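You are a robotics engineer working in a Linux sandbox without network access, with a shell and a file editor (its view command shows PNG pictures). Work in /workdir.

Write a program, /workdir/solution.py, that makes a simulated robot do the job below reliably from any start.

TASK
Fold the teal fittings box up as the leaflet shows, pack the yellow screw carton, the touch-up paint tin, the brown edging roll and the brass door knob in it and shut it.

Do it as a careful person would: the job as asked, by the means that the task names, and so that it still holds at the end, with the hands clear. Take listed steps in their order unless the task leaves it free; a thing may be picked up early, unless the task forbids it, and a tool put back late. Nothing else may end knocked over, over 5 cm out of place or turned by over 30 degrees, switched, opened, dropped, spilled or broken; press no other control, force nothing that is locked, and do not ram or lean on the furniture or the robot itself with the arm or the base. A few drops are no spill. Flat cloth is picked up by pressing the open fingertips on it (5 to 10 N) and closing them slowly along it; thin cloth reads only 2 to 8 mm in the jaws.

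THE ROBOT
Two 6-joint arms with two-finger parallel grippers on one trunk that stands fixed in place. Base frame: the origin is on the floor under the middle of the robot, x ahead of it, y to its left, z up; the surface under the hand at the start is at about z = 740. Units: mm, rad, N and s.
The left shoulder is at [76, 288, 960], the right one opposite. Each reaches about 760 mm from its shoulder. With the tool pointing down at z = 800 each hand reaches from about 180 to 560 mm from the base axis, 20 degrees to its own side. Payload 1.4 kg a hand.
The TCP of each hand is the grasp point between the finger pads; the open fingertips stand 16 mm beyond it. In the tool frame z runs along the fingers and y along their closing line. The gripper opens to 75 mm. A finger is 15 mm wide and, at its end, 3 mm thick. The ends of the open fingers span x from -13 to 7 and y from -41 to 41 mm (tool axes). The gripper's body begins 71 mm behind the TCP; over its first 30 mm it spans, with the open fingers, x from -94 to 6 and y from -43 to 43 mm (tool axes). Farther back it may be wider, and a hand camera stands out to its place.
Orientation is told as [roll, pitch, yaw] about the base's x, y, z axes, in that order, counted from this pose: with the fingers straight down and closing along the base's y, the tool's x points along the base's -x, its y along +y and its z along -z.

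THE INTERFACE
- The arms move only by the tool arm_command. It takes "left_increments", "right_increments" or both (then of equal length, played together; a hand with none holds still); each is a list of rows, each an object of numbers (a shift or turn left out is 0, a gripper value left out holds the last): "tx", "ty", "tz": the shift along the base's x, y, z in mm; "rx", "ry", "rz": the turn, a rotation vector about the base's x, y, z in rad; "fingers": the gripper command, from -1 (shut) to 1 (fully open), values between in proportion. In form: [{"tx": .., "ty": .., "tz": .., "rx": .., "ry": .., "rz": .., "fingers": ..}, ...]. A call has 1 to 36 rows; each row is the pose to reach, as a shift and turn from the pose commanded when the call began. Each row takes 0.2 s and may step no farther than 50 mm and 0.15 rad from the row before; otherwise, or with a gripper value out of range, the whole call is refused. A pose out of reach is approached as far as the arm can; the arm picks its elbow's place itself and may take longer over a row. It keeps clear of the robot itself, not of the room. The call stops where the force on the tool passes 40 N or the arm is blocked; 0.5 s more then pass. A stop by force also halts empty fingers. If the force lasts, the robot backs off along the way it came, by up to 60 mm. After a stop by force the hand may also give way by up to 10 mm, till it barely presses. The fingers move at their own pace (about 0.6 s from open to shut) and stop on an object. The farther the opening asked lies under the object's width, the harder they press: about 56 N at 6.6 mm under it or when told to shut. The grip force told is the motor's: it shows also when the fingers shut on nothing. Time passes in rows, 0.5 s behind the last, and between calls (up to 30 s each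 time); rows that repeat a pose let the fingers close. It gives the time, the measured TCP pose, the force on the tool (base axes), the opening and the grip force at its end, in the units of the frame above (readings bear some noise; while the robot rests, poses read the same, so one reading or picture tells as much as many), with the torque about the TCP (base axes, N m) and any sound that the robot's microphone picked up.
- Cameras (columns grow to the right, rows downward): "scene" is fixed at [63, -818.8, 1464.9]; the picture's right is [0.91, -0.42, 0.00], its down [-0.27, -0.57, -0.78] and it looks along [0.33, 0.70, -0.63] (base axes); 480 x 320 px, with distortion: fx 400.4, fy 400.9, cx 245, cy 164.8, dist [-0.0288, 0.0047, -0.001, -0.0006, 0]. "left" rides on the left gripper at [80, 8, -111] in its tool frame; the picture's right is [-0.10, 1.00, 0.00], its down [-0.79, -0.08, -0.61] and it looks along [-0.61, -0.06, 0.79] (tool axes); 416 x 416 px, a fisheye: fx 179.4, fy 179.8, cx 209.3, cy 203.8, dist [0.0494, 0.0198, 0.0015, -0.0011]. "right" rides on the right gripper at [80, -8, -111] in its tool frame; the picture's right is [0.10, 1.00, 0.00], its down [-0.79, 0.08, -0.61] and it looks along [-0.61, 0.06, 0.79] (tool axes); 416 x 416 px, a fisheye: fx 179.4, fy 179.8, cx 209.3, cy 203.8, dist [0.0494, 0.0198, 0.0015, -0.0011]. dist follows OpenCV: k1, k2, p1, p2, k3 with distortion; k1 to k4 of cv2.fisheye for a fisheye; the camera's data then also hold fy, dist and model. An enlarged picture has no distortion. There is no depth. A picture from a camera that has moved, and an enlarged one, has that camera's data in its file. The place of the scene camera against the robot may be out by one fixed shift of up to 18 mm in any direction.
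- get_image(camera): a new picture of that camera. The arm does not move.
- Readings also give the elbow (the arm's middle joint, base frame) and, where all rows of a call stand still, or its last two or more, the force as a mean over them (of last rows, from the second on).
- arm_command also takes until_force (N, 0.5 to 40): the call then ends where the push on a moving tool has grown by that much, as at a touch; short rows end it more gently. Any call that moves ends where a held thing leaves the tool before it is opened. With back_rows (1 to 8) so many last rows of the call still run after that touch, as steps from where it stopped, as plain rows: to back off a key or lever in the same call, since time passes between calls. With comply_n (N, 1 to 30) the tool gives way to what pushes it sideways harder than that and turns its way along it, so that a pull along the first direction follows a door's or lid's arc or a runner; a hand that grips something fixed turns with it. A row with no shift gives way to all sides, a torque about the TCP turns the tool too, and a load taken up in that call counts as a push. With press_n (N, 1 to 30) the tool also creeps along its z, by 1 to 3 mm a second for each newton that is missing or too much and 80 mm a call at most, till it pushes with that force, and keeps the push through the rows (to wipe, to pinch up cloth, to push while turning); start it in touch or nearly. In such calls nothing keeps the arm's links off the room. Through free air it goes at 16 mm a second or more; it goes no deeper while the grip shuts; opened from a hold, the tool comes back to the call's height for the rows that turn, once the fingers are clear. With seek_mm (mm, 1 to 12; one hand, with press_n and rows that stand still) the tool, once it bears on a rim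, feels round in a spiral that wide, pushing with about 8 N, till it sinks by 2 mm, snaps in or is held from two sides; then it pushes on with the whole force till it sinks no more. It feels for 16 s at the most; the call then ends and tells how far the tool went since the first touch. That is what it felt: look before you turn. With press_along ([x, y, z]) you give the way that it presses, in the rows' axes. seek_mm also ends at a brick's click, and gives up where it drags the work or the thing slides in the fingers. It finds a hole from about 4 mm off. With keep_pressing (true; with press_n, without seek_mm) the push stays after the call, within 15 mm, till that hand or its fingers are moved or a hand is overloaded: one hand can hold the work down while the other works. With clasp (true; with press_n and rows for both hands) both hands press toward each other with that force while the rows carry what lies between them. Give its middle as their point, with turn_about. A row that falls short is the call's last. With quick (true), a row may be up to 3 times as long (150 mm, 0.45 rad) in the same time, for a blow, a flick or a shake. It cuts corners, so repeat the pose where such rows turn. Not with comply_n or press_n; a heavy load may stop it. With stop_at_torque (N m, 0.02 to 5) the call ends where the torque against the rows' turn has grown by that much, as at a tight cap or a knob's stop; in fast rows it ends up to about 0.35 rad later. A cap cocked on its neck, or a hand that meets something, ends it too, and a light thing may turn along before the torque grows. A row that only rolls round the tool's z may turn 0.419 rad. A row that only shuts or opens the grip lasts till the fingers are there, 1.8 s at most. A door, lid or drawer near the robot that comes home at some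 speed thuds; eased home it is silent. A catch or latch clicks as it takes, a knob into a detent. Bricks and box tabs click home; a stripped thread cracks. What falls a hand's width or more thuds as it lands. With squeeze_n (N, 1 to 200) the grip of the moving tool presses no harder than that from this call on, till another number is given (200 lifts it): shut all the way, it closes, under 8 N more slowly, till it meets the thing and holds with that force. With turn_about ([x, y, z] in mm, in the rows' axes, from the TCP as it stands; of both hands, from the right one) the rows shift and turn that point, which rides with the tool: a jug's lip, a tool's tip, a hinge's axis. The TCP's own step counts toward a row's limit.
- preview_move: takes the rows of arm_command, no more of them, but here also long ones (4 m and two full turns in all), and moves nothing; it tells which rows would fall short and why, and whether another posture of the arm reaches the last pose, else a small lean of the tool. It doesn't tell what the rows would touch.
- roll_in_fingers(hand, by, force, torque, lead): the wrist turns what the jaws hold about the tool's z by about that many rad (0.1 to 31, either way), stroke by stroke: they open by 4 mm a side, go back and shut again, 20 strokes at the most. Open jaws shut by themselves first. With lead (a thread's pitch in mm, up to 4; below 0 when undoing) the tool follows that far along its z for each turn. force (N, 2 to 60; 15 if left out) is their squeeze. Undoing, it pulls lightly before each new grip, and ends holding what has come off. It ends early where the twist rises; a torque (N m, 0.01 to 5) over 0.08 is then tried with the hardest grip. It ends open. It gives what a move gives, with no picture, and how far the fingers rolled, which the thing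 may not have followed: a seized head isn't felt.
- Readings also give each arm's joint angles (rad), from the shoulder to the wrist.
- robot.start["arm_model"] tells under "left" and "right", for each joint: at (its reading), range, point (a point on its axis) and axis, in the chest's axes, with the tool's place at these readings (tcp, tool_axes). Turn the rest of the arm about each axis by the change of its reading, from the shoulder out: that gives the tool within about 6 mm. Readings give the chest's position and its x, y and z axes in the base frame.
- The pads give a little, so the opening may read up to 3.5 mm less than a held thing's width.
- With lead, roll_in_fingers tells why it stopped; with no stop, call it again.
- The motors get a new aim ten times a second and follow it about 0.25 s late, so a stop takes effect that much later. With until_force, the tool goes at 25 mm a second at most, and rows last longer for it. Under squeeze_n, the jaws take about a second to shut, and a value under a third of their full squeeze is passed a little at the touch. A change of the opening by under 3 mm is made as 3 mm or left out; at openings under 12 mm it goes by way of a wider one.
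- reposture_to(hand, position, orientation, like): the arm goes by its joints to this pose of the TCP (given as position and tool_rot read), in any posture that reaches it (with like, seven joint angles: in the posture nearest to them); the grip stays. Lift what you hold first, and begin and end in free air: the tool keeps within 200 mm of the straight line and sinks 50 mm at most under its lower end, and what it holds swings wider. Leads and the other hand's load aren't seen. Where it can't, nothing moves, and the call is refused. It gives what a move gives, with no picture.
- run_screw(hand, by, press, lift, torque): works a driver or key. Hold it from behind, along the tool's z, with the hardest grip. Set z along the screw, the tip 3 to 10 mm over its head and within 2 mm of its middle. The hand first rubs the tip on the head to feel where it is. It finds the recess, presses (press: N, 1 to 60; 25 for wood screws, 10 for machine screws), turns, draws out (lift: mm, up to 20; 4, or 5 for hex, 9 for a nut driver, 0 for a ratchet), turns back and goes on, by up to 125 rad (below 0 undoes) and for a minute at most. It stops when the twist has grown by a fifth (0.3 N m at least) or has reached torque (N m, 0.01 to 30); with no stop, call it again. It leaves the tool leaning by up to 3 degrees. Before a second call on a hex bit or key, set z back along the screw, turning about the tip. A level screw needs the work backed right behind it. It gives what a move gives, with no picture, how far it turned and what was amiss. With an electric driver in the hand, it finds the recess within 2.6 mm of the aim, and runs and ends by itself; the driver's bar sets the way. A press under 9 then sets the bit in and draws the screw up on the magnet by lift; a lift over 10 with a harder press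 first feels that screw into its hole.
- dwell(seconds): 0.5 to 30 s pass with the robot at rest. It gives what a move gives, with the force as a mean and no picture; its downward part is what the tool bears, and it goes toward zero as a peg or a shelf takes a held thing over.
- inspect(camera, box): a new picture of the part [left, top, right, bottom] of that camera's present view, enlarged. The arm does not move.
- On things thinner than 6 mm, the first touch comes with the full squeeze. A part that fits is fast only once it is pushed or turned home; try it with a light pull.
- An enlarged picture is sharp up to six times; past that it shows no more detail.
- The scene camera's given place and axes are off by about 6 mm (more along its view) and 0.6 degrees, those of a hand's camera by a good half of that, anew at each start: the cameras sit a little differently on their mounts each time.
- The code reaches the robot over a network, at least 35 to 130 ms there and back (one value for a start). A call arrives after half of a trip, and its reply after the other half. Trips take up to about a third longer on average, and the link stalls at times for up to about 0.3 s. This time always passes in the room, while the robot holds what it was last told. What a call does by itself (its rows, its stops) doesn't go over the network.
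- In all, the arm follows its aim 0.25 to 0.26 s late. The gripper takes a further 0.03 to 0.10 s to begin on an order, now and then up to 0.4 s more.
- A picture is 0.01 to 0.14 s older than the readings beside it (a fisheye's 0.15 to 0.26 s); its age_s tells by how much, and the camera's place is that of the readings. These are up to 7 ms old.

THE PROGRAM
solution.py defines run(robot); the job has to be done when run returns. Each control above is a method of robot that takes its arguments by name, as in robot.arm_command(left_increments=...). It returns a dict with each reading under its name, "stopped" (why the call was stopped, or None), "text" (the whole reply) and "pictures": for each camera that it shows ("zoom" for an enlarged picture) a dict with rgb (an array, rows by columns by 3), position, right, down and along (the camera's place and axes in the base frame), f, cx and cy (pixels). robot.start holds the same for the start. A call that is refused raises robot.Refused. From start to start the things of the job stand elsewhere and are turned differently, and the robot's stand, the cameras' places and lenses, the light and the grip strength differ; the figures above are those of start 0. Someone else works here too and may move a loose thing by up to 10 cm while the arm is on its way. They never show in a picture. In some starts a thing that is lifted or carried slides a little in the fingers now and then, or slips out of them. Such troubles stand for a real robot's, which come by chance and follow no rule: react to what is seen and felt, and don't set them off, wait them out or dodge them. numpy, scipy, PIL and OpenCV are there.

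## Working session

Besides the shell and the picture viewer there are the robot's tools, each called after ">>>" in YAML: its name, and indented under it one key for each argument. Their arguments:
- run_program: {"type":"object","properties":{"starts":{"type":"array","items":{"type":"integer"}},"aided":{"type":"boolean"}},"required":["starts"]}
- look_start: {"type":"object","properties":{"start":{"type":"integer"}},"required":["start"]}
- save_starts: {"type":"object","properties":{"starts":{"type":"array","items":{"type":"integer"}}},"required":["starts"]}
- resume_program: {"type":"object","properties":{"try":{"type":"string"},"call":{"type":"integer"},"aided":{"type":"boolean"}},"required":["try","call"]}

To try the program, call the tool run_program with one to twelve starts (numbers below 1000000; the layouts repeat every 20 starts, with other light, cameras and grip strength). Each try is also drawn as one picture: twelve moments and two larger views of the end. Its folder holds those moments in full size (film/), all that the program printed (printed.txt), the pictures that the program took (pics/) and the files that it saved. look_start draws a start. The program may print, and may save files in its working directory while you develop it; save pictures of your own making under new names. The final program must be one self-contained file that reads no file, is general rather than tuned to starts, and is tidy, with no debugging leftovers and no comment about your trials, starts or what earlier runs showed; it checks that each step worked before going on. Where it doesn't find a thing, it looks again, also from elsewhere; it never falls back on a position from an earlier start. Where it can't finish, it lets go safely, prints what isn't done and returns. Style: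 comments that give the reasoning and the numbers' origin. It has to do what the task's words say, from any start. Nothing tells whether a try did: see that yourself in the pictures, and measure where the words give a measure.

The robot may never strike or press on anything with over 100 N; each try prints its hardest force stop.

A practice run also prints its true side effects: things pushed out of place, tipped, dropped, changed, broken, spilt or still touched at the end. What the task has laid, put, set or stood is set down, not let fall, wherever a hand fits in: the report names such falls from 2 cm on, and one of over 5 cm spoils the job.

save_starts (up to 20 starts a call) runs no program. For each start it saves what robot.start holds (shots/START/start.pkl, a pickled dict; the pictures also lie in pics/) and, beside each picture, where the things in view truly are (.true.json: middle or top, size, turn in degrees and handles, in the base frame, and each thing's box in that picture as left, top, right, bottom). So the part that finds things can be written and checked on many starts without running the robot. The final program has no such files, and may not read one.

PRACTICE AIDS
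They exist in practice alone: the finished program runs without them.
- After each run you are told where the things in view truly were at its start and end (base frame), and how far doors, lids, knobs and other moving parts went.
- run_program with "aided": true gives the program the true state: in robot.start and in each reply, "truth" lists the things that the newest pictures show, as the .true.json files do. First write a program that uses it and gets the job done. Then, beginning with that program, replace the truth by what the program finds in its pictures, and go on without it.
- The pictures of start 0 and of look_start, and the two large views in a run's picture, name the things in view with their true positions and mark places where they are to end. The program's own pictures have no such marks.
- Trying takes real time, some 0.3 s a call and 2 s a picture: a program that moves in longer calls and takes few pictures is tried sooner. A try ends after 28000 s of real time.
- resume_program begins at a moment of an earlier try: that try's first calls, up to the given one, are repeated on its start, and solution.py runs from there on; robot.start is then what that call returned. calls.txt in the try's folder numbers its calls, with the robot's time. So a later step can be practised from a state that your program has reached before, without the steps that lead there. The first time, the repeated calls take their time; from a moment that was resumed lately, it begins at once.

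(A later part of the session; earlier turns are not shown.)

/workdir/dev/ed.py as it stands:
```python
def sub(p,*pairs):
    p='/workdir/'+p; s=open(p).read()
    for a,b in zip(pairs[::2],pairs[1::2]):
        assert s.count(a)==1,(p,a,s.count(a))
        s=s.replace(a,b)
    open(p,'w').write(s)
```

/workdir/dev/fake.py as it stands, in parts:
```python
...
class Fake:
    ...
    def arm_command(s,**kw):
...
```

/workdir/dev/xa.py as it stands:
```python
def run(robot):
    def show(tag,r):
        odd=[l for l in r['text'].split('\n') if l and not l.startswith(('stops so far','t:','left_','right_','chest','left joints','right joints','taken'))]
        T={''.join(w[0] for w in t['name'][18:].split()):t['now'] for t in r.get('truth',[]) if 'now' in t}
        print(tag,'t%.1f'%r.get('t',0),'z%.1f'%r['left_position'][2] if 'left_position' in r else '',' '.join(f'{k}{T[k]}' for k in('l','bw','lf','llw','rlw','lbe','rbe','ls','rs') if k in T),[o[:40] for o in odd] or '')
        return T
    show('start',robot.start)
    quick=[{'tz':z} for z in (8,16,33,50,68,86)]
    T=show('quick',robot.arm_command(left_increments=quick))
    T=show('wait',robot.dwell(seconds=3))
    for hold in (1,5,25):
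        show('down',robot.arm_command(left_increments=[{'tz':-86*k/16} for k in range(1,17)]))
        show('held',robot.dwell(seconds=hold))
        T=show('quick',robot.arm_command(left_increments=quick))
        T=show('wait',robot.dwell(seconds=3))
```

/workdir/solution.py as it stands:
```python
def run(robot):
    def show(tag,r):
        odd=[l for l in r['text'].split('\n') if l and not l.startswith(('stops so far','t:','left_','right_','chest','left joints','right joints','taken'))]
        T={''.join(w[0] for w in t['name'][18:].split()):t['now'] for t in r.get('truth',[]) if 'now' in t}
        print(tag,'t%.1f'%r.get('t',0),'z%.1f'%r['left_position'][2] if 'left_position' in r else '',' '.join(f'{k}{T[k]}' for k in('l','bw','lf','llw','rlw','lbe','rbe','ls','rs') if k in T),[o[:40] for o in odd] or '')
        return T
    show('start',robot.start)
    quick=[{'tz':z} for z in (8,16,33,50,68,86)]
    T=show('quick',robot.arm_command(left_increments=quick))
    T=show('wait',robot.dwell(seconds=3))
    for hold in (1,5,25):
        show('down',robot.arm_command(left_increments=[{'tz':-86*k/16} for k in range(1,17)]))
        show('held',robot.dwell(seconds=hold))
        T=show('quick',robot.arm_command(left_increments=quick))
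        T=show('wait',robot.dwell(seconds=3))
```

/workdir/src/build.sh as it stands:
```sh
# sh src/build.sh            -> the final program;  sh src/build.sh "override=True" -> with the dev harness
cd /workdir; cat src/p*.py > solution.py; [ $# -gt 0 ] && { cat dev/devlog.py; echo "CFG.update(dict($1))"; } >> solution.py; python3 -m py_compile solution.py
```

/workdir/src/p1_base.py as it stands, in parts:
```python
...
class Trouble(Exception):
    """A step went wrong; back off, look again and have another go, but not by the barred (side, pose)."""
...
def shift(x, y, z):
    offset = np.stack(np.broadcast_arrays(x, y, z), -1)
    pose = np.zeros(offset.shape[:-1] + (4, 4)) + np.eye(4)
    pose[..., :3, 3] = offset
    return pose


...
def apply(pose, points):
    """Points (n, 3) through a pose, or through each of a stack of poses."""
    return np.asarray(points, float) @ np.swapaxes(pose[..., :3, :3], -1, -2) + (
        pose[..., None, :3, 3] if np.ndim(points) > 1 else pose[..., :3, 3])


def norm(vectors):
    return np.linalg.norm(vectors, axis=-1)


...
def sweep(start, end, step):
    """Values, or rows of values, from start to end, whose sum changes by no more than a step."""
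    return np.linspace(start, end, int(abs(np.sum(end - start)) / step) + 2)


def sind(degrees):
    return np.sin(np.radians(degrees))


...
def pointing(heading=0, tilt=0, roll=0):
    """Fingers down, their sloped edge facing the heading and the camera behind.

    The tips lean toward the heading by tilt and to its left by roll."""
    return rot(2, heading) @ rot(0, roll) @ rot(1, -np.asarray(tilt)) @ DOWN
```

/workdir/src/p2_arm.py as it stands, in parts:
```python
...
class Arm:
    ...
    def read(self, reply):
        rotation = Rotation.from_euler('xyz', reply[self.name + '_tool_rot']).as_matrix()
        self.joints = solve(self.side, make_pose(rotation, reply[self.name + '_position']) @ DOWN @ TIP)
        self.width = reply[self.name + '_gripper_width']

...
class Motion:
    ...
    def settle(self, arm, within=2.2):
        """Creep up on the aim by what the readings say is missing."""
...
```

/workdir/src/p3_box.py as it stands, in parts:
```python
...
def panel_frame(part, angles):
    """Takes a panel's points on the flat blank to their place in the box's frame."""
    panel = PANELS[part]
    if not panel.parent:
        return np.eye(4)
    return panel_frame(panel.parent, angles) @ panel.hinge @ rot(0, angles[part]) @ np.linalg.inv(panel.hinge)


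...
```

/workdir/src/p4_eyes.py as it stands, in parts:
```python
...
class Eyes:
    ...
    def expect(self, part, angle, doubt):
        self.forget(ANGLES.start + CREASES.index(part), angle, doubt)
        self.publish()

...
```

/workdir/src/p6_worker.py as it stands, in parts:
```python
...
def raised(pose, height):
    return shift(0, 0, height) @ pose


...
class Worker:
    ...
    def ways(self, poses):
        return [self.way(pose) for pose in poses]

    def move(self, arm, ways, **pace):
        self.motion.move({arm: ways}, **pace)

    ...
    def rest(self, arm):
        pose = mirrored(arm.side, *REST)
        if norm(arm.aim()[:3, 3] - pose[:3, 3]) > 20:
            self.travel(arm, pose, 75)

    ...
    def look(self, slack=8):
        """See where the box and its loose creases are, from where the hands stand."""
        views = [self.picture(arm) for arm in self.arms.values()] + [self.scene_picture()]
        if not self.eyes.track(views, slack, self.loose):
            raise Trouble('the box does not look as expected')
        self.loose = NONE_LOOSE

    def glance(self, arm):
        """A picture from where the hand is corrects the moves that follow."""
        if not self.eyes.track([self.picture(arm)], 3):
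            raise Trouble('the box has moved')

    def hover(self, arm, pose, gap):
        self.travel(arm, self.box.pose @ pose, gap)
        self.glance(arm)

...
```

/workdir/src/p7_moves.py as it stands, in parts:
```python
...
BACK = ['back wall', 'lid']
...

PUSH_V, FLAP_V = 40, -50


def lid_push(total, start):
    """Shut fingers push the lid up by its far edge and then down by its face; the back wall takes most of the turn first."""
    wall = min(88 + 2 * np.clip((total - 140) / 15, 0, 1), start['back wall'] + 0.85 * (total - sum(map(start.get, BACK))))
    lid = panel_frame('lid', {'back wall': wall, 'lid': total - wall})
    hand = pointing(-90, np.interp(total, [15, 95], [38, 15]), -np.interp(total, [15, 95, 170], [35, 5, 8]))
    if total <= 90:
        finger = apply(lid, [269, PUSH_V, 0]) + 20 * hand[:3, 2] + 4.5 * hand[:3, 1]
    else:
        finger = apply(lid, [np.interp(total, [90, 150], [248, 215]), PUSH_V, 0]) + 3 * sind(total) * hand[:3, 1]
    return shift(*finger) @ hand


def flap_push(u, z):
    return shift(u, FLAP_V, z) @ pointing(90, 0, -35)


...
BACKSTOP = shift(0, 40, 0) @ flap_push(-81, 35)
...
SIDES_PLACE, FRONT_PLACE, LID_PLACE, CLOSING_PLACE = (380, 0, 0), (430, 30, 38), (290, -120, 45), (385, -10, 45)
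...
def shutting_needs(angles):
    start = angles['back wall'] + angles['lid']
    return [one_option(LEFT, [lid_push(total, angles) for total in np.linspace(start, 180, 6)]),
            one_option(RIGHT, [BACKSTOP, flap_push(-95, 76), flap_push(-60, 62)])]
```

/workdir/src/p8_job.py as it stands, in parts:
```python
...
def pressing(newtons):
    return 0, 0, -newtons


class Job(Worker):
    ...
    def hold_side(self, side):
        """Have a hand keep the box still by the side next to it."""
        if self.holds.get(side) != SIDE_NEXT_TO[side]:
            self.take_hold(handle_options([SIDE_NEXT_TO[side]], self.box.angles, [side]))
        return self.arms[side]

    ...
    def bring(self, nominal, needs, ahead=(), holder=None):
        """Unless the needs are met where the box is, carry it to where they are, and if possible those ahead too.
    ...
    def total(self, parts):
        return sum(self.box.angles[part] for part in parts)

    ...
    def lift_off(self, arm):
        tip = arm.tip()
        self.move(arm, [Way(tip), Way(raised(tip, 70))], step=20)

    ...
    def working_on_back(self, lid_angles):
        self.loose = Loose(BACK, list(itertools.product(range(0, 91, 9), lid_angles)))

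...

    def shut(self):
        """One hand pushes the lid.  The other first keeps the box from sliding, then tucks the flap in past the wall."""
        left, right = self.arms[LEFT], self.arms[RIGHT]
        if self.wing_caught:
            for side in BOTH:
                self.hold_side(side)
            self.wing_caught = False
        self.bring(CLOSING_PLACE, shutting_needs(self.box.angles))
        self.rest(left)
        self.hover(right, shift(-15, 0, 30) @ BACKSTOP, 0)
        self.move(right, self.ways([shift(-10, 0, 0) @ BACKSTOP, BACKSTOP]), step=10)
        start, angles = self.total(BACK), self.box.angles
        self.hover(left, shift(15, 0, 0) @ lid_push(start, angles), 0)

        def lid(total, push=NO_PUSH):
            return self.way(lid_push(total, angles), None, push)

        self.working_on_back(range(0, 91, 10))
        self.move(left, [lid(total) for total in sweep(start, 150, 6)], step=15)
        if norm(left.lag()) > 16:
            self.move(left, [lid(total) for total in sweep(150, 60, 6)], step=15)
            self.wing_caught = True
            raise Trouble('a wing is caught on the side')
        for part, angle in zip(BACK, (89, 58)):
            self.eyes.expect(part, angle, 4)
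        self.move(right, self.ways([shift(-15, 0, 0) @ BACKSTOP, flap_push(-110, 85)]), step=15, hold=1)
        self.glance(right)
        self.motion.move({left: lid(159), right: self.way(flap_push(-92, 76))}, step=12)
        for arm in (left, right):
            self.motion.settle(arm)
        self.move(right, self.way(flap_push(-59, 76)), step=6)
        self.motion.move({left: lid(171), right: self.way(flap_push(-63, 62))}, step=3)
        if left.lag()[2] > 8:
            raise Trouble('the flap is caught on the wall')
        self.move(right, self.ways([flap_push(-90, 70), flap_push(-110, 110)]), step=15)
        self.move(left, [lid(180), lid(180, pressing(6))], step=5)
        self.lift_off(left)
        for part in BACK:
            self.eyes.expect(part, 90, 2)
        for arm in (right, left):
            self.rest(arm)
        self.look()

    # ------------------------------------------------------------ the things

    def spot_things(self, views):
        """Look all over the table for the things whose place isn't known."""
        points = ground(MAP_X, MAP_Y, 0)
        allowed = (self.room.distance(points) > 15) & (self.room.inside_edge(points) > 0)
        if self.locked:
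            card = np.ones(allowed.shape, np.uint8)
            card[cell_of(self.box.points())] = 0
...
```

```bash
cd /workdir; python3 - <<'EOF'
s=open('dev/xa.py').read()
s=s[:s.index("    T=show('quick'")]+'''    show('held',robot.dwell(seconds=4))
    T=show('quick',robot.arm_command(left_increments=quick))
    T=show('wait',robot.dwell(seconds=20))
    if T.get('l',0)>85:
        show('down',robot.arm_command(left_increments=[{'tz':-86*k/16} for k in range(1,17)]))
        T=show('quick',robot.arm_command(left_increments=quick))
        T=show('wait',robot.dwell(seconds=3))
'''
open('solution.py','w').write(s)
EOF
```

```text
(no output)
```

>>> resume_program:
  try: "052_start0"
  call: 849
  aided: true

```text
start 0: the program ran to its end; ended at 1622 s after 3 calls; force stops 0; side effects: spares lid is still touched; picture: runs/055_start0/film.png
truly, at the start (base frame, mm): teal fittings box middle [331.0, -7.0, 741.0], turned -71.0 degrees; yellow screw carton middle [284.0, 270.0, 752.0], turned -108.0 degrees; teal fittings box inside top [332.0, -6.0, 743.0], turned -71.0 degrees; touch-up paint tin middle [196.0, 156.0, 755.0], turned -155.0 degrees; brown edging roll middle [515.0, -183.0, 751.0], turned -89.0 degrees; brass door knob middle [278.0, -347.0, 753.0], turned 77.0 degrees; teal fittings box left side middle [292.0, 108.0, 741.0], turned to 0.0 degrees (shut 90.0, open 0.0); teal fittings box left back ear middle [387.0, 140.0, 741.0], turned to 0.0 degrees (shut 90.0, open 0.0); teal fittings box back wall middle [426.0, 26.0, 741.0], turned to -0.0 degrees (shut 90.0, open 0.0); teal fittings box left front ear middle [195.0, 75.0, 741.0], turned to -0.0 degrees (shut 90.0, open 0.0); teal fittings box right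 front ear middle [272.0, -153.0, 741.0], turned to -0.0 degrees (shut 90.0, open 0.0); teal fittings box front wall middle [235.0, -39.0, 741.0], turned to -0.0 degrees (shut 90.0, open 0.0); teal fittings box right side middle [369.0, -121.0, 741.0], turned to 0.0 degrees (shut 90.0, open 0.0); teal fittings box wall top middle [209.0, -47.0, 741.0], turned to -0.0 degrees (shut 90.0, open 0.0); teal fittings box left lid wing middle [484.0, 162.0, 741.0], turned to 0.0 degrees (shut 90.0, open 0.0); teal fittings box lid middle [517.0, 56.0, 741.0], turned to 0.0 degrees (shut 90.0, open 0.0)
truly, at the end (base frame, mm): teal fittings box middle [373.0, -12.0, 741.0], turned -42.0 degrees; teal fittings box inside top [374.0, -11.0, 743.0], turned -42.0 degrees; touch-up paint tin middle [328.0, -6.0, 758.0], turned -179.0 degrees; brown edging roll middle [431.0, -15.0, 754.0], turned -54.0 degrees; brass door knob middle [386.0, -61.0, 756.0], turned 66.0 degrees; teal fittings box left lid wing middle [309.0, 56.0, 808.0], turned to 87.3 degrees (shut 90.0, open 0.0); teal fittings box lid flap middle [336.0, -53.0, 839.0], turned to 86.8 degrees (shut 90.0, open 0.0); teal fittings box lid middle [386.0, 1.0, 823.0], turned to 68.2 degrees (shut 90.0, open 0.0); teal fittings box left side middle [302.0, 53.0, 766.0], turned to 89.4 degrees (shut 90.0, open 0.0); teal fittings box wall top middle [324.0, -67.0, 790.0], turned to 83.0 degrees (shut 90.0, open 0.0); teal fittings box front wall middle [321.0, -69.0, 766.0], turned to 89.4 degrees (shut 90.0, open 0.0); teal fittings box inner wall middle [326.0, -64.0, 767.0], turned to 96.1 degrees (shut 90.0, open 0.0); teal fittings box left back ear middle [371.0, 89.0, 766.0], turned to 89.1 degrees (shut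 90.0, open 0.0); teal fittings box right lid wing middle [447.0, -69.0, 808.0], turned to 87.4 degrees (shut 90.0, open 0.0); teal fittings box back wall middle [426.0, 46.0, 766.0], turned to 83.9 degrees (shut 90.0, open 0.0); teal fittings box right side middle [445.0, -77.0, 766.0], turned to 89.4 degrees (shut 90.0, open 0.0)
truly, parts that move: teal fittings box left side turns from 90 (shut) to 0 (open) degrees: 0 at the start, 0 to 89.5 on the way, 89.4 at the end; teal fittings box left back ear turns from 90 (shut) to 0 (open) degrees: 0 at the start, 0 to 90 on the way, 89.1 at the end; teal fittings box back wall turns from 90 (shut) to 0 (open) degrees: -0 at the start, -0 to 90.5 on the way, 83.9 at the end; teal fittings box left front ear turns from 90 (shut) to 0 (open) degrees: -0 at the start, -0 to -0 on the way, -0 at the end; teal fittings box right front ear turns from 90 (shut) to 0 (open) degrees: -0 at the start, -0 to -0 on the way, -0 at the end; teal fittings box front wall turns from 90 (shut) to 0 (open) degrees: -0 at the start, -0 to 89.4 on the way, 89.4 at the end; teal fittings box right side turns from 90 (shut) to 0 (open) degrees: 0 at the start, 0 to 89.5 on the way, 89.4 at the end; teal fittings box wall top turns from 90 (shut) to 0 (open) degrees: -0 at the start, -0 to 83 on the way, 83 at the end
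start t1594.7 z805.2 l92.2 bw90.5 lf88.2 llw87.8 rlw87.8 lbe90.0 ls89.4 rs89.4 
held t1599.3 z805.1 l92.2 bw90.5 lf88.2 llw87.8 rlw87.8 lbe90.0 ls89.5 rs89.5 
quick t1601.2 z860.4 l68.8 bw84.0 lf86.8 llw87.4 rlw87.4 lbe89.2 ls89.5 rs89.5 
wait t1621.8 z862.8 l68.2 bw83.9 lf86.8 llw87.3 rlw87.4 lbe89.1 ls89.4 rs89.4
```

```bash
cd /workdir; python3 - <<'EOF'
s=open('dev/xa.py').read()
s=s[:s.index("    show('start'")]+'''    def go(tag,dz,n=2):
        return show(tag,robot.arm_command(left_increments=[{'tz':dz*k/n} for k in range(1,n+1)]))
    T=show('quick',robot.arm_command(left_increments=[{'tz':z} for z in (8,16,33,42)]))
    for _ in range(2): go('up',3)
    for depth in (22,26,29,32):
        go('down',-depth,8)
        go('up',14,6)
        for _ in range(3): T=go('up',3)
        if T['l']>88: break
    show('wait',robot.dwell(seconds=10))
'''
open('solution.py','w').write(s)
EOF
```

```text
(no output)
```

>>> resume_program:
  try: "052_start0"
  call: 849
  aided: true

```text
start 0: the program ran to its end; ended at 1616 s after 9 calls; force stops 0; side effects: none; picture: runs/056_start0/film.png
truly, at the start (base frame, mm): teal fittings box middle [331.0, -7.0, 741.0], turned -71.0 degrees; yellow screw carton middle [284.0, 270.0, 752.0], turned -108.0 degrees; teal fittings box inside top [332.0, -6.0, 743.0], turned -71.0 degrees; touch-up paint tin middle [196.0, 156.0, 755.0], turned -155.0 degrees; brown edging roll middle [515.0, -183.0, 751.0], turned -89.0 degrees; brass door knob middle [278.0, -347.0, 753.0], turned 77.0 degrees; teal fittings box left side middle [292.0, 108.0, 741.0], turned to 0.0 degrees (shut 90.0, open 0.0); teal fittings box left back ear middle [387.0, 140.0, 741.0], turned to 0.0 degrees (shut 90.0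, open 0.0); teal fittings box back wall middle [426.0, 26.0, 741.0], turned to -0.0 degrees (shut 90.0, open 0.0); teal fittings box left front ear middle [195.0, 75.0, 741.0], turned to -0.0 degrees (shut 90.0, open 0.0); teal fittings box right front ear middle [272.0, -153.0, 741.0], turned to -0.0 degrees (shut 90.0, open 0.0); teal fittings box front wall middle [235.0, -39.0, 741.0], turned to -0.0 degrees (shut 90.0, open 0.0); teal fittings box right side middle [369.0, -121.0, 741.0], turned to 0.0 degrees (shut 90.0, open 0.0); teal fittings box wall top middle [209.0, -47.0, 741.0], turned to -0.0 degrees (shut 90.0, open 0.0); teal fittings box left lid wing middle [484.0, 162.0, 741.0], turned to 0.0 degrees (shut 90.0, open 0.0); teal fittings box lid middle [517.0, 56.0, 741.0], turned to 0.0 degrees (shut 90.0, open 0.0)
truly, at the end (base frame, mm): teal fittings box left lid wing middle [305.0, 55.0, 769.0], turned to 87.8 degrees (shut 90.0, open 0.0); teal fittings box left side middle [301.0, 55.0, 766.0], turned to 89.5 degrees (shut 90.0, open 0.0); teal fittings box lid middle [375.0, -7.0, 787.0], turned to 92.1 degrees (shut 90.0, open 0.0); teal fittings box wall top middle [321.0, -64.0, 790.0], turned to 83.0 degrees (shut 90.0, open 0.0); teal fittings box inner wall middle [324.0, -62.0, 767.0], turned to 96.1 degrees (shut 90.0, open 0.0); teal fittings box left back ear middle [370.0, 91.0, 766.0], turned to 89.6 degrees (shut 90.0, open 0.0); teal fittings box front wall middle [319.0, -67.0, 766.0], turned to 89.4 degrees (shut 90.0, open 0.0); teal fittings box back wall middle [424.0, 46.0, 766.0], turned to 89.8 degrees (shut 90.0, open 0.0); teal fittings box right lid wing middle [441.0, -72.0, 769.0], turned to 87.8 degrees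 (shut 90.0, open 0.0); teal fittings box right side middle [442.0, -76.0, 766.0], turned to 89.5 degrees (shut 90.0, open 0.0); fittings box leaflet middle [682.0, -353.0, 873.0], turned -91.0 degrees
truly, parts that move: teal fittings box left side turns from 90 (shut) to 0 (open) degrees: 0 at the start, 0 to 89.5 on the way, 89.5 at the end; teal fittings box left back ear turns from 90 (shut) to 0 (open) degrees: 0 at the start, 0 to 90 on the way, 89.6 at the end; teal fittings box back wall turns from 90 (shut) to 0 (open) degrees: -0 at the start, -0 to 90.5 on the way, 89.8 at the end; teal fittings box left front ear turns from 90 (shut) to 0 (open) degrees: -0 at the start, -0 to -0 on the way, -0 at the end; teal fittings box right front ear turns from 90 (shut) to 0 (open) degrees: -0 at the start, -0 to -0 on the way, -0 at the end; teal fittings box front wall turns from 90 (shut) to 0 (open) degrees: -0 at the start, -0 to 89.4 on the way, 89.4 at the end; teal fittings box right side turns from 90 (shut) to 0 (open) degrees: 0 at the start, 0 to 89.5 on the way, 89.5 at the end; teal fittings box wall top turns from 90 (shut) to 0 (open) degrees: -0 at the start, -0 to 83 on the way, 83 at the end
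quick t1596.1 z814.7 l92.1 bw89.8 lf88.2 llw87.8 rlw87.8 lbe89.6 ls89.5 rs89.5 
up t1597.1 z819.3 l92.1 bw89.8 lf88.2 llw87.8 rlw87.8 lbe89.6 ls89.5 rs89.5 
up t1598.2 z822.8 l92.1 bw89.8 lf88.2 llw87.8 rlw87.8 lbe89.6 ls89.5 rs89.5 
down t1600.4 z816.2 l92.1 bw89.8 lf88.2 llw87.8 rlw87.8 lbe89.6 ls89.5 rs89.5 
up t1602.3 z817.2 l92.1 bw89.8 lf88.2 llw87.8 rlw87.8 lbe89.6 ls89.5 rs89.5 
up t1603.3 z817.7 l92.1 bw89.8 lf88.2 llw87.8 rlw87.8 lbe89.6 ls89.5 rs89.5 
up t1604.4 z820.8 l92.1 bw89.8 lf88.2 llw87.8 rlw87.8 lbe89.6 ls89.5 rs89.5 
up t1605.4 z823.0 l92.1 bw89.8 lf88.2 llw87.8 rlw87.8 lbe89.6 ls89.5 rs89.5 
wait t1616.1 z824.0 l92.1 bw89.8 lf88.2 llw87.8 rlw87.8 lbe89.6 ls89.5 rs89.5
```

```bash
cd /workdir; python3 - <<'EOF'
s=open('solution.py').read()
s=s[:s.index("    T=show('quick'")]+'''    T=show('quick',robot.arm_command(left_increments=[{'tz':z} for z in (8,16,33,50)]))
    for _ in range(2): T=go('up',3)
    if T['l']>91:
        go('down',-56,12); T=show('quick',robot.arm_command(left_increments=[{'tz':z} for z in (8,16,33,50,60)]))
    if T['l']>91: return
    for depth in (26,30,33,36,39):
        go('down',-depth,8)
        go('up',18,6)
        for _ in range(3): T=go('up',3)
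        if T['l']>91: break
'''
open('solution.py','w').write(s)
EOF
```

```text
(no output)
```

>>> resume_program:
  try: "052_start0"
  call: 849
  aided: true

```text
start 0: the program ran to its end; ended at 1627 s after 23 calls; force stops 0; side effects: none; picture: runs/057_start0/film.png
truly, at the start (base frame, mm): teal fittings box middle [331.0, -7.0, 741.0], turned -71.0 degrees; yellow screw carton middle [284.0, 270.0, 752.0], turned -108.0 degrees; teal fittings box inside top [332.0, -6.0, 743.0], turned -71.0 degrees; touch-up paint tin middle [196.0, 156.0, 755.0], turned -155.0 degrees; brown edging roll middle [515.0, -183.0, 751.0], turned -89.0 degrees; brass door knob middle [278.0, -347.0, 753.0], turned 77.0 degrees; teal fittings box left side middle [292.0, 108.0, 741.0], turned to 0.0 degrees (shut 90.0, open 0.0); teal fittings box left back ear middle [387.0, 140.0, 741.0], turned to 0.0 degrees (shut 90.0, open 0.0); teal fittings box back wall middle [426.0, 26.0, 741.0], turned to -0.0 degrees (shut 90.0, open 0.0); teal fittings box left front ear middle [195.0, 75.0, 741.0], turned to -0.0 degrees (shut 90.0, open 0.0); teal fittings box right front ear middle [272.0, -153.0, 741.0], turned to -0.0 degrees (shut 90.0, open 0.0); teal fittings box front wall middle [235.0, -39.0, 741.0], turned to -0.0 degrees (shut 90.0, open 0.0); teal fittings box right side middle [369.0, -121.0, 741.0], turned to 0.0 degrees (shut 90.0, open 0.0); teal fittings box wall top middle [209.0, -47.0, 741.0], turned to -0.0 degrees (shut 90.0, open 0.0); teal fittings box left lid wing middle [484.0, 162.0, 741.0], turned to 0.0 degrees (shut 90.0, open 0.0); teal fittings box lid middle [517.0, 56.0, 741.0], turned to 0.0 degrees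 (shut 90.0, open 0.0)
truly, at the end (base frame, mm): teal fittings box left lid wing middle [306.0, 56.0, 770.0], turned to 87.8 degrees (shut 90.0, open 0.0); teal fittings box left side middle [300.0, 56.0, 766.0], turned to 89.6 degrees (shut 90.0, open 0.0); teal fittings box lid middle [376.0, -5.0, 789.0], turned to 93.2 degrees (shut 90.0, open 0.0); teal fittings box wall top middle [321.0, -64.0, 790.0], turned to 83.0 degrees (shut 90.0, open 0.0); teal fittings box lid flap middle [327.0, -58.0, 768.0], turned to 86.5 degrees (shut 90.0, open 0.0); teal fittings box inner wall middle [324.0, -61.0, 767.0], turned to 96.1 degrees (shut 90.0, open 0.0); teal fittings box left back ear middle [370.0, 91.0, 766.0], turned to 89.4 degrees (shut 90.0, open 0.0); teal fittings box front wall middle [319.0, -67.0, 766.0], turned to 89.4 degrees (shut 90.0, open 0.0); teal fittings box back wall middle [424.0, 46.0, 766.0], turned to 87.4 degrees (shut 90.0, open 0.0); teal fittings box right lid wing middle [442.0, -70.0, 770.0], turned to 87.8 degrees (shut 90.0, open 0.0); teal fittings box right side middle [442.0, -76.0, 766.0], turned to 89.6 degrees (shut 90.0, open 0.0); fittings box leaflet middle [682.0, -353.0, 873.0], turned -91.0 degrees
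truly, parts that move: teal fittings box left side turns from 90 (shut) to 0 (open) degrees: 0 at the start, 0 to 89.6 on the way, 89.6 at the end; teal fittings box left back ear turns from 90 (shut) to 0 (open) degrees: 0 at the start, 0 to 90 on the way, 89.4 at the end; teal fittings box back wall turns from 90 (shut) to 0 (open) degrees: -0 at the start, -0 to 90.5 on the way, 87.4 at the end; teal fittings box left front ear turns from 90 (shut) to 0 (open) degrees: -0 at the start, -0 to -0 on the way, -0 at the end; teal fittings box right front ear turns from 90 (shut) to 0 (open) degrees: -0 at the start, -0 to -0 on the way, -0 at the end; teal fittings box front wall turns from 90 (shut) to 0 (open) degrees: -0 at the start, -0 to 89.4 on the way, 89.4 at the end; teal fittings box right side turns from 90 (shut) to 0 (open) degrees: 0 at the start, 0 to 89.6 on the way, 89.6 at the end; teal fittings box wall top turns from 90 (shut) to 0 (open) degrees: -0 at the start, -0 to 83 on the way, 83 at the end
quick t1596.1 z824.8 l85.1 bw86.6 lf91.4 llw87.6 rlw87.6 lbe89.3 ls89.5 rs89.5 
up t1597.1 z826.8 l85.1 bw86.6 lf91.4 llw87.6 rlw87.6 lbe89.3 ls89.5 rs89.5 
up t1598.2 z830.3 l85.1 bw86.6 lf91.4 llw87.6 rlw87.6 lbe89.3 ls89.5 rs89.5 
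down t1600.4 z820.9 l86.4 bw86.8 lf91.0 llw87.6 rlw87.6 lbe89.4 ls89.5 rs89.5 
up t1602.3 z823.9 l86.3 bw86.8 lf91.0 llw87.6 rlw87.6 lbe89.4 ls89.5 rs89.5 
up t1603.3 z825.3 l86.3 bw86.8 lf91.0 llw87.6 rlw87.6 lbe89.4 ls89.5 rs89.5 
up t1604.4 z829.3 l86.3 bw86.8 lf91.0 llw87.6 rlw87.6 lbe89.4 ls89.5 rs89.5 
up t1605.4 z830.5 l86.3 bw86.8 lf91.0 llw87.6 rlw87.6 lbe89.4 ls89.5 rs89.5 
down t1607.7 z819.0 l87.4 bw86.9 lf90.6 llw87.7 rlw87.7 lbe89.4 ls89.5 rs89.5 
up t1609.5 z821.4 l87.4 bw86.9 lf90.6 llw87.7 rlw87.7 lbe89.4 ls89.4 rs89.4 
up t1610.6 z823.6 l87.4 bw86.9 lf90.6 llw87.7 rlw87.7 lbe89.4 ls89.4 rs89.4 
up t1611.6 z825.3 l87.4 bw86.9 lf90.6 llw87.7 rlw87.7 lbe89.4 ls89.4 rs89.4 
up t1612.7 z827.7 l87.4 bw86.9 lf90.6 llw87.7 rlw87.7 lbe89.4 ls89.4 rs89.4 
down t1614.9 z812.9 l90.8 bw87.2 lf88.5 llw87.7 rlw87.7 lbe89.4 ls89.4 rs89.4 
up t1616.8 z814.8 l90.8 bw87.2 lf88.5 llw87.7 rlw87.7 lbe89.4 ls89.4 rs89.4 
up t1617.8 z815.8 l90.8 bw87.2 lf88.5 llw87.7 rlw87.7 lbe89.4 ls89.4 rs89.4 
up t1618.9 z819.8 l90.8 bw87.2 lf88.5 llw87.7 rlw87.7 lbe89.4 ls89.4 rs89.4 
up t1619.9 z821.7 l90.8 bw87.2 lf88.5 llw87.7 rlw87.7 lbe89.4 ls89.4 rs89.4 
down t1622.2 z805.5 l94.7 bw87.8 lf86.5 llw87.8 rlw87.8 lbe89.8 ls89.6 rs89.6 
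up t1624.1 z806.7 l94.6 bw87.8 lf86.5 llw87.8 rlw87.8 lbe89.4 ls89.6 rs89.6 
up t1625.1 z808.1 l93.8 bw87.5 lf86.5 llw87.8 rlw87.8 lbe89.4 ls89.6 rs89.6 
up t1626.2 z810.8 l93.2 bw87.4 lf86.5 llw87.8 rlw87.8 lbe89.4 ls89.6 rs89.6 
up t1627.2 z811.8 l93.2 bw87.4 lf86.5 llw87.8 rlw87.8 lbe89.4 ls89.6 rs89.6
```

```bash
cd /workdir
python3 - <<'EOF'
exec(open('dev/ed.py').read())
s=open('src/p7_moves.py').read()
a=s.index('def lid_push(total, start):'); b=s.index('def flap_push')
s=s[:a]+'''BENT_FROM = 28                              # a lid with more set than this gives way sooner than the back wall
TUCKED_FROM = 168                           # the turn of the lid at which the flap's edge is below the wall's top


def lid_push(total, start):
    """Shut fingers push the lid up by its far edge and then down by its face; the back wall takes most of the turn first.

    A lid that has been bent before is pushed next to its crease, till the wall stands."""
    turned = total - sum(map(start.get, BACK))
    wall = min(88 + 2 * np.clip((total - 140) / 15, 0, 1), start['back wall'] + 0.85 * turned)
    lid = panel_frame('lid', {'back wall': wall, 'lid': total - wall})
    if start['lid'] > BENT_FROM:
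        hand = pointing(-90, 15, -np.clip(130 - total, 8, 45))
        wall_stands = min(total - turned + (88 - start['back wall']) / 0.85, 144)
        place = np.interp(total, [wall_stands, 150], [145, 215])
    else:
        hand = pointing(-90, np.interp(total, [15, 95], [38, 15]), -np.interp(total, [15, 95, 170], [35, 5, 8]))
        if total <= 90:
            return shift(*apply(lid, [269, PUSH_V, 0]) + 20 * hand[:3, 2] + 4.5 * hand[:3, 1]) @ hand
        place = np.interp(total, [90, 150], [248, 215])
    return shift(*apply(lid, [place, PUSH_V, 0]) + 3 * sind(total) * hand[:3, 1]) @ hand


'''+s[b:]
s=s.replace("PUSH_V, FLAP_V = 40, -50\n\n\nBENT","PUSH_V, FLAP_V = 40, -50\nBENT")
open('src/p7_moves.py','w').write(s)
s=open('src/p8_job.py').read()
a=s.index('    def shut(self):'); b=s.index('    # ------------------------------------------------------------ the things')
s=s[:a]+'''    def shut(self):
        """One hand pushes the lid.  The other first keeps the box from sliding, then tucks the flap in past the wall."""
        left, right = self.arms[LEFT], self.arms[RIGHT]
        if self.wing_caught:
            for side in BOTH:
                self.hold_side(side)
            self.wing_caught = False
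        if self.total(BACK) < 120:
            self.bring(CLOSING_PLACE, shutting_needs(self.box.angles))
        self.rest(left)
        self.hover(right, shift(-15, 0, 30) @ BACKSTOP, 0)
        self.move(right, self.ways([shift(-10, 0, 0) @ BACKSTOP, BACKSTOP]), step=10)
        start, angles = self.total(BACK), self.box.angles
        self.hover(left, shift(15, 0, 15 * (start > 110)) @ lid_push(start, angles), 0)

        def lid(total, push=NO_PUSH):
            return self.way(lid_push(max(total, start), angles), None, push)

        self.working_on_back(range(0, 91, 10))
        forward = -2 * (angles['lid'] > BENT_FROM), 0, 0        # what the short lever takes
        self.move(left, [lid(total, forward) for total in sweep(start, 144, 6) if total >= start] + [lid(150)], step=15)
        if norm(left.lag()) > 16:
            self.move(left, [lid(total) for total in sweep(150, 60, 6)], step=15)
            self.wing_caught = True
            raise Trouble('a wing is caught on the side')
        if start < 150:
            for part, angle in zip(BACK, (89, 58)):
                self.eyes.expect(part, angle, 4)
        self.move(right, self.ways([shift(-15, 0, 0) @ BACKSTOP, flap_push(-110, 85)]), step=15, hold=1)
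        if start < TUCKED_FROM:
            self.tuck_flap(lid)
        self.move(left, [lid(180), lid(180, pressing(6))], step=5)
        # Only friction holds the lid: it follows a finger that leaves fast, and stays under one that leaves slowly.
        self.move(left, [lid(180, pressing(newtons)) for newtons in range(5, -1, -1)], hold=2)
        self.move(left, Way(raised(left.aim(), 16)), step=1.5)
        self.lift_off(left)
        for part in BACK:
            self.eyes.expect(part, 90, 2)
        for arm in (right, left):
            self.rest(arm)
        self.look()

    def tuck_flap(self, lid):
        """Push the flap in while it is still above the wall, and bring it down inside with the lid."""
        left, right = self.arms[LEFT], self.arms[RIGHT]
        self.glance(right)
        self.motion.move({left: lid(159), right: self.way(flap_push(-92, 76))}, step=12)
        for arm in (left, right):
            self.motion.settle(arm)
        self.move(right, self.way(flap_push(-59, 76)), step=6)
        self.motion.move({left: lid(171), right: self.way(flap_push(-63, 62))}, step=3)
        if left.lag()[2] > 8:
            raise Trouble('the flap is caught on the wall')
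        self.move(right, self.ways([flap_push(-90, 70), flap_push(-110, 110)]), step=15)

'''+s[b:]
open('src/p8_job.py','w').write(s)
EOF
python3 -c "
import pickle;print(list(pickle.load(open('runs/052_start0/ck.pkl','rb'))))"
sh src/build.sh "override=False,resume=('052',855),troubles=2,verbose=True"
```

```text
[802, 822, 855]
```

>>> resume_program:
  try: "052_start0"
  call: 855
  aided: true

```text
start 0: the program ran to its end; ended at 1655 s after 24 calls; force stops 0; side effects: none; picture: runs/058_start0/film.png
truly, at the start (base frame, mm): teal fittings box middle [331.0, -7.0, 741.0], turned -71.0 degrees; yellow screw carton middle [284.0, 270.0, 752.0], turned -108.0 degrees; teal fittings box inside top [332.0, -6.0, 743.0], turned -71.0 degrees; touch-up paint tin middle [196.0, 156.0, 755.0], turned -155.0 degrees; brown edging roll middle [515.0, -183.0, 751.0], turned -89.0 degrees; brass door knob middle [278.0, -347.0, 753.0], turned 77.0 degrees; teal fittings box left side middle [292.0, 108.0, 741.0], turned to 0.0 degrees (shut 90.0, open 0.0); teal fittings box left back ear middle [387.0, 140.0, 741.0], turned to 0.0 degrees (shut 90.0, open 0.0); teal fittings box back wall middle [426.0, 26.0, 741.0], turned to -0.0 degrees (shut 90.0, open 0.0); teal fittings box left front ear middle [195.0, 75.0, 741.0], turned to -0.0 degrees (shut 90.0, open 0.0); teal fittings box right front ear middle [272.0, -153.0, 741.0], turned to -0.0 degrees (shut 90.0, open 0.0); teal fittings box front wall middle [235.0, -39.0, 741.0], turned to -0.0 degrees (shut 90.0, open 0.0); teal fittings box right side middle [369.0, -121.0, 741.0], turned to 0.0 degrees (shut 90.0, open 0.0); teal fittings box wall top middle [209.0, -47.0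, 741.0], turned to -0.0 degrees (shut 90.0, open 0.0); teal fittings box left lid wing middle [484.0, 162.0, 741.0], turned to 0.0 degrees (shut 90.0, open 0.0); teal fittings box lid middle [517.0, 56.0, 741.0], turned to 0.0 degrees (shut 90.0, open 0.0)
truly, at the end (base frame, mm): teal fittings box middle [370.0, -17.0, 741.0], turned -40.0 degrees; teal fittings box wall top middle [323.0, -74.0, 790.0], turned to 83.0 degrees (shut 90.0, open 0.0); teal fittings box front wall middle [321.0, -76.0, 766.0], turned to 89.4 degrees (shut 90.0, open 0.0); teal fittings box inner wall middle [326.0, -71.0, 767.0], turned to 96.1 degrees (shut 90.0, open 0.0); fittings box leaflet middle [682.0, -353.0, 873.0], turned -91.0 degrees; teal fittings box right side middle [445.0, -79.0, 766.0], turned to 89.5 degrees (shut 90.0, open 0.0); teal fittings box left side middle [296.0, 45.0, 766.0], turned to 89.5 degrees (shut 90.0, open 0.0); teal fittings box back wall middle [419.0, 42.0, 766.0], turned to 89.2 degrees (shut 90.0, open 0.0); pin-on hinge middle [378.0, -855.0, 759.0], turned -90.0 degrees; teal fittings box lid middle [374.0, -13.0, 787.0], turned to 93.2 degrees (shut 90.0, open 0.0)
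truly, parts that move: teal fittings box left side turns from 90 (shut) to 0 (open) degrees: 0 at the start, 0 to 89.5 on the way, 89.5 at the end; teal fittings box left back ear turns from 90 (shut) to 0 (open) degrees: 0 at the start, 0 to 90 on the way, 89.5 at the end; teal fittings box back wall turns from 90 (shut) to 0 (open) degrees: -0 at the start, -0 to 90.5 on the way, 89.2 at the end; teal fittings box left front ear turns from 90 (shut) to 0 (open) degrees: -0 at the start, -0 to -0 on the way, -0 at the end; teal fittings box right front ear turns from 90 (shut) to 0 (open) degrees: -0 at the start, -0 to -0 on the way, -0 at the end; teal fittings box front wall turns from 90 (shut) to 0 (open) degrees: -0 at the start, -0 to 89.4 on the way, 89.4 at the end; teal fittings box right side turns from 90 (shut) to 0 (open) degrees: 0 at the start, 0 to 89.5 on the way, 89.5 at the end; teal fittings box wall top turns from 90 (shut) to 0 (open) degrees: -0 at the start, -0 to 83 on the way, 83 at the end
The box is folded, packed and shut.
calls 879 real 54 sim 1654.7 {'arm_c': '18,45', 'get_i': '5,6', 'inspe': '1,1'} truth fw89.4 wt83.0 iw96.1 bw89.2 lid93.2 flap86.8 ls89.5 lfe89.6 lbe89.5 lw87.8 rs89.5 rfe89.6 rbe87.0 rw87.8
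```

```bash
cd /workdir; cat runs/058_start0/full.txt | cut -c1-150; tail -3 runs/058_start0/printed.txt | cut -c1-300
```

```text
855 -- shutting the lid None
856 travel<travel<hover r -96,-10,65 lag -3,1,-3 F 2,-2,2 w0.0 
857 see glance<hover<shut OK 175,0 at 382,-10,48 by 0,2,-1 err 9,3,0
858 shut<stepped r -81,-10,35 lag -2,1,-3 F -2,-0,3 w0.0 
859 travel<travel<hover l 122,40,57 lag -2,3,-3 F 1,-1,2 w0.0 
860 see glance<hover<shut OK 113,0 at 381,-8,49 by -1,1,1 err 8,5,1
861 shut<stepped l 1,40,96 lag 3,-1,-2 F 1,-1,-2 w0.0 bw85.4 lid64.4
862 shut<stepped r -110,-50,85 lag 2,2,1 F 1,1,-2 w0.0 bw85.2 lid64.6
863 see glance<tuck_flap<shut OK 156,0 at 379,-14,51 by -3,-5,2 err 9,3,1
864 tuck_flap<shut<stepped l -6,40,83 lag 3,-2,-1 F 1,1,3 w0.0 bw86.5 lid73.9
864 tuck_flap<shut<stepped r -92,-50,76 lag -1,1,-3 F -2,3,2 w0.0 bw86.5 lid73.9
865 settle<tuck_flap<shut l -6,40,83 lag 0,-1,-2 F 1,-5,-0 w0.0 bw87.1 lid74.7
866 settle<tuck_flap<shut l -6,40,83 lag -1,1,-1 F 0,-1,-0 w0.0 bw86.7 lid74.9
867 settle<tuck_flap<shut r -92,-52,76 lag 0,1,1 F -2,-0,-4 w0.0 bw86.7 lid74.9
868 tuck_flap<shut<stepped r -59,-50,76 lag -5,2,-3 F -4,1,2 w0.0 lid76.3
869 tuck_flap<shut<stepped l -12,40,65 lag -0,2,2 F 2,-0,3 w0.0 lid84.3
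869 tuck_flap<shut<stepped r -63,-50,62 lag -3,1,-2 F 1,0,3 w0.0 lid84.3
870 tuck_flap<shut<stepped r -110,-50,110 lag 1,2,3 F 1,1,-4 w0.0 bw87.0 lid84.3
871 shut<stepped l -14,40,51 lag -2,3,-3 F 1,-3,10 w0.0 bw89.3 lid93.4
872 shut<stepped l -14,40,51 lag -2,3,-2 F 1,1,4 w0.0 bw89.3 lid93.4
873 shut<stepped l -14,40,67 lag -2,3,-1 F 0,-0,-2 w0.0 bw89.2 lid93.2
874 lift_off<shut<stepped l -16,43,136 lag -1,4,-0 F 0,0,-3 w0.0 lid93.2
875 travel<travel<rest r -366,-210,120 lag 0,1,-2 F 1,3,0 w74.5 bw89.2 lid93.2
876 travel<travel<rest l 301,333,120 lag -0,-0,-1 F -3,-1,0 w74.7 
879 see look<shut<stepped OK 573,4 at 379,-16,51 by 0,-2,1 err 9,1,1 bw 90/89.2 lid 89/93.2
The box is folded, packed and shut.
calls 879 real 54 sim 1654.7 {'arm_c': '18,45', 'get_i': '5,6', 'inspe': '1,1'} truth fw89.4 wt83.0 iw96.1 bw89.2 lid93.2 flap86.8 ls89.5 lfe89.6 lbe89.5 lw87.8 rs89.5 rfe89.6 rbe87.0 rw87.8
```

```bash
cd /workdir; nproc; (timeout 400 python3 dev/dry2.py 0 2>&1 | tail -8 | cut -c1-220) & (timeout 400 python3 dev/dry2.py 16 2>&1 | tail -8 | cut -c1-220) ; wait
```

```text
2
start16 calls 308 pics 154 t 630 cpu 39 left front e[400, 30, 20] right front [400, 120, -6] locking the [460, 30, 38] left wing in[290, -120, 45] raising the [385, -10, 45]
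   low [(8, 'ng the right side up', (-1, 44, 0))]
   warn
     ('g the front wall', 1, 'card', -7, 'send/press row 3/6 ball 6 at [56. 99. 33.]')
     ('he right wing in', -1, 'card', -8, 'send/prise row 0/6 ball 18 at [ 55. -97.  50.]')
     ('he right wing in', -1, 'card', -8, 'send/prise row 0/7 ball 18 at [ 55. -97.  50.]')
     ('he right wing in', -1, 'card', -8, 'send/prise row 2/8 ball 18 at [ 55. -97.  50.]')
{}
start0 calls 332 pics 165 t 684 cpu 48 left side up[380, 30, 0] left front e[415, 0, 13] right front [400, 60, -13] locking the [460, 30, 38] left wing in[260, -120, 38] right wing i[260, 0, 38] packing the [385, -10, 45
   low [(10, 'aising the back wall', (1, -30))]
   warn
     ('g the front wall', 1, 'card', -7, 'send/press row 3/6 ball 6 at [56. 99. 33.]')
{}
```

```bash
cd /workdir; sh src/build.sh "override=False,troubles=5,verbose=True"
```

```text
(no output)
```

>>> run_program:
  starts: [1]
  aided: true

```text
start 1: the program ran to its end; ended at 1228 s after 647 calls; force stops 0; side effects: none; picture: runs/059_start1/film.png
truly, at the start (base frame, mm): teal fittings box middle [369.0, -77.0, 741.0], turned -79.0 degrees; yellow screw carton middle [437.0, 281.0, 752.0], turned -155.0 degrees; teal fittings box inside top [371.0, -77.0, 743.0], turned -79.0 degrees; touch-up paint tin middle [462.0, 153.0, 755.0], turned -7.0 degrees; brown edging roll middle [255.0, -393.0, 751.0], turned 119.0 degrees; brass door knob middle [392.0, -337.0, 753.0], turned 141.0 degrees; teal fittings box left side middle [347.0, 41.0, 741.0], turned to 0.0 degrees (shut 90.0, open 0.0); teal fittings box left front ear middle [247.0, 22.0, 741.0], turned to -0.0 degrees (shut 90.0, open 0.0); teal fittings box left back ear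 middle [446.0, 60.0, 741.0], turned to 0.0 degrees (shut 90.0, open 0.0); teal fittings box right front ear middle [291.0, -215.0, 741.0], turned to -0.0 degrees (shut 90.0, open 0.0); teal fittings box front wall middle [270.0, -96.0, 741.0], turned to -0.0 degrees (shut 90.0, open 0.0); teal fittings box wall top middle [243.0, -101.0, 741.0], turned to -0.0 degrees (shut 90.0, open 0.0); teal fittings box inner wall middle [217.0, -106.0, 741.0], turned to -0.0 degrees (shut 90.0, open 0.0); teal fittings box right side middle [392.0, -196.0, 741.0], turned to 0.0 degrees (shut 90.0, open 0.0); teal fittings box back wall middle [468.0, -59.0, 741.0], turned to -0.0 degrees (shut 90.0, open 0.0); teal fittings box left lid wing middle [545.0, 68.0, 741.0], turned to 0.0 degrees (shut 90.0, open 0.0)
truly, at the end (base frame, mm): fittings box leaflet middle [636.0, -420.0, 873.0], turned -75.0 degrees; teal fittings box wall top middle [318.0, -85.0, 790.0], turned to 88.4 degrees (shut 90.0, open 0.0); teal fittings box front wall middle [316.0, -88.0, 766.0], turned to 89.4 degrees (shut 90.0, open 0.0); teal fittings box inner wall middle [321.0, -83.0, 766.0], turned to 90.7 degrees (shut 90.0, open 0.0); teal fittings box right side middle [439.0, -99.0, 766.0], turned to 89.5 degrees (shut 90.0, open 0.0); teal fittings box left side middle [298.0, 34.0, 766.0], turned to 89.5 degrees (shut 90.0, open 0.0); teal fittings box back wall middle [422.0, 24.0, 766.0], turned to 89.4 degrees (shut 90.0, open 0.0); teal fittings box lid middle [372.0, -28.0, 789.0], turned to 91.3 degrees (shut 90.0, open 0.0)
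truly, parts that move: teal fittings box left side turns from 90 (shut) to 0 (open) degrees: 0 at the start, 0 to 143.8 on the way, 89.5 at the end; teal fittings box left front ear turns from 90 (shut) to 0 (open) degrees: -0 at the start, -17.1 to 144.2 on the way, 89.6 at the end; teal fittings box left back ear turns from 90 (shut) to 0 (open) degrees: 0 at the start, -17.5 to 145.7 on the way, 89.5 at the end; teal fittings box right front ear turns from 90 (shut) to 0 (open) degrees: -0 at the start, -17.9 to 145.2 on the way, 89.6 at the end; teal fittings box front wall turns from 90 (shut) to 0 (open) degrees: -0 at the start, -0 to 90.8 on the way, 89.4 at the end; teal fittings box wall top turns from 90 (shut) to 0 (open) degrees: -0 at the start, -0 to 89.3 on the way, 88.4 at the end; teal fittings box inner wall turns from 90 (shut) to 0 (open) degrees: -0 at the start, -0 to 109.5 on the way, 90.7 at the end; teal fittings box right side turns from 90 (shut) to 0 (open) degrees: 0 at the start, 0 to 144.1 on the way, 89.5 at the end
69 TROUBLE moving the paint tin aside it has been moved
moving the paint tin aside: it has been moved
82 TROUBLE moving the paint tin aside it is not where it should be
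moving the paint tin aside: it is not where it should be
299 !! curl_front<form_front<stepped ['stopped in row 5 (right hand): the held thing left the tool; the comma']
299 TROUBLE locking the front wall stopped in row 5 (right hand): the held thing left the tool; the commanded pose is now the measured one
locking the front wall: stopped in row 5 (right hand): the held thing left the tool; the commanded pose is now the measured one
314 see find_box<recover OK 946,5 at 476,41,38 by 18,10,1 err 3,18,2 fw -11/0.5 wt 16/4.9 iw 22/8.6*
316 see glance<hover<take_hold OK 132,0 at 479,42,38 by 4,1,-0 err 6,19,2 iw 22/8.6*
320 see glance<hover<curl_front OK 135,0 at 475,41,37 by -4,-1,-0 err 3,16,2 iw 22/8.5*
331 see look<curl_front<form_front OK 366,43 at 478,44,38 by 3,3,1 err 3,19,2 fw 23/19.8 wt 16/8.6 iw 29/15.2*
351 see glance<hover<press OK 73,2 at 478,42,38 by 1,-1,0 err 3,18,2 wt 55/71.4* iw 122/108.8*
354 !! lock_front<form_front<stepped ['heard: click, click']
466 see glance<hover<fold NO 12,72 at 292,-91,59 by 0,-9,-1 err 19,1,3
466 TROUBLE folding the right wing in the box has moved
folding the right wing in: the box has moved
538 see look<raise_panel<stepped OK 532,1 at 278,-71,56 by -7,-0,-1 err 8,10,2 flap 52/46.1*
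647 see look<shut<stepped OK 528,0 at 376,-19,49 by -4,-5,2 err 7,13,3 bw 90/89.4 lid 89/91.3 lbe 83/89.5*
The box is folded, packed and shut.
calls 647 real 2055 sim 1227.5 {'repos': '4,4', 'arm_c': '417,1437', 'get_i': '175,232', 'inspe': '40,32', 'dwell': '11,258'} truth fw89.4 wt88.4 iw90.7 bw89.4 lid91.3 flap88.8 ls89.5 lfe89.6 lbe89.5 lw87.7 rs89.5 rfe89.6 rbe87.1 rw87.7
```

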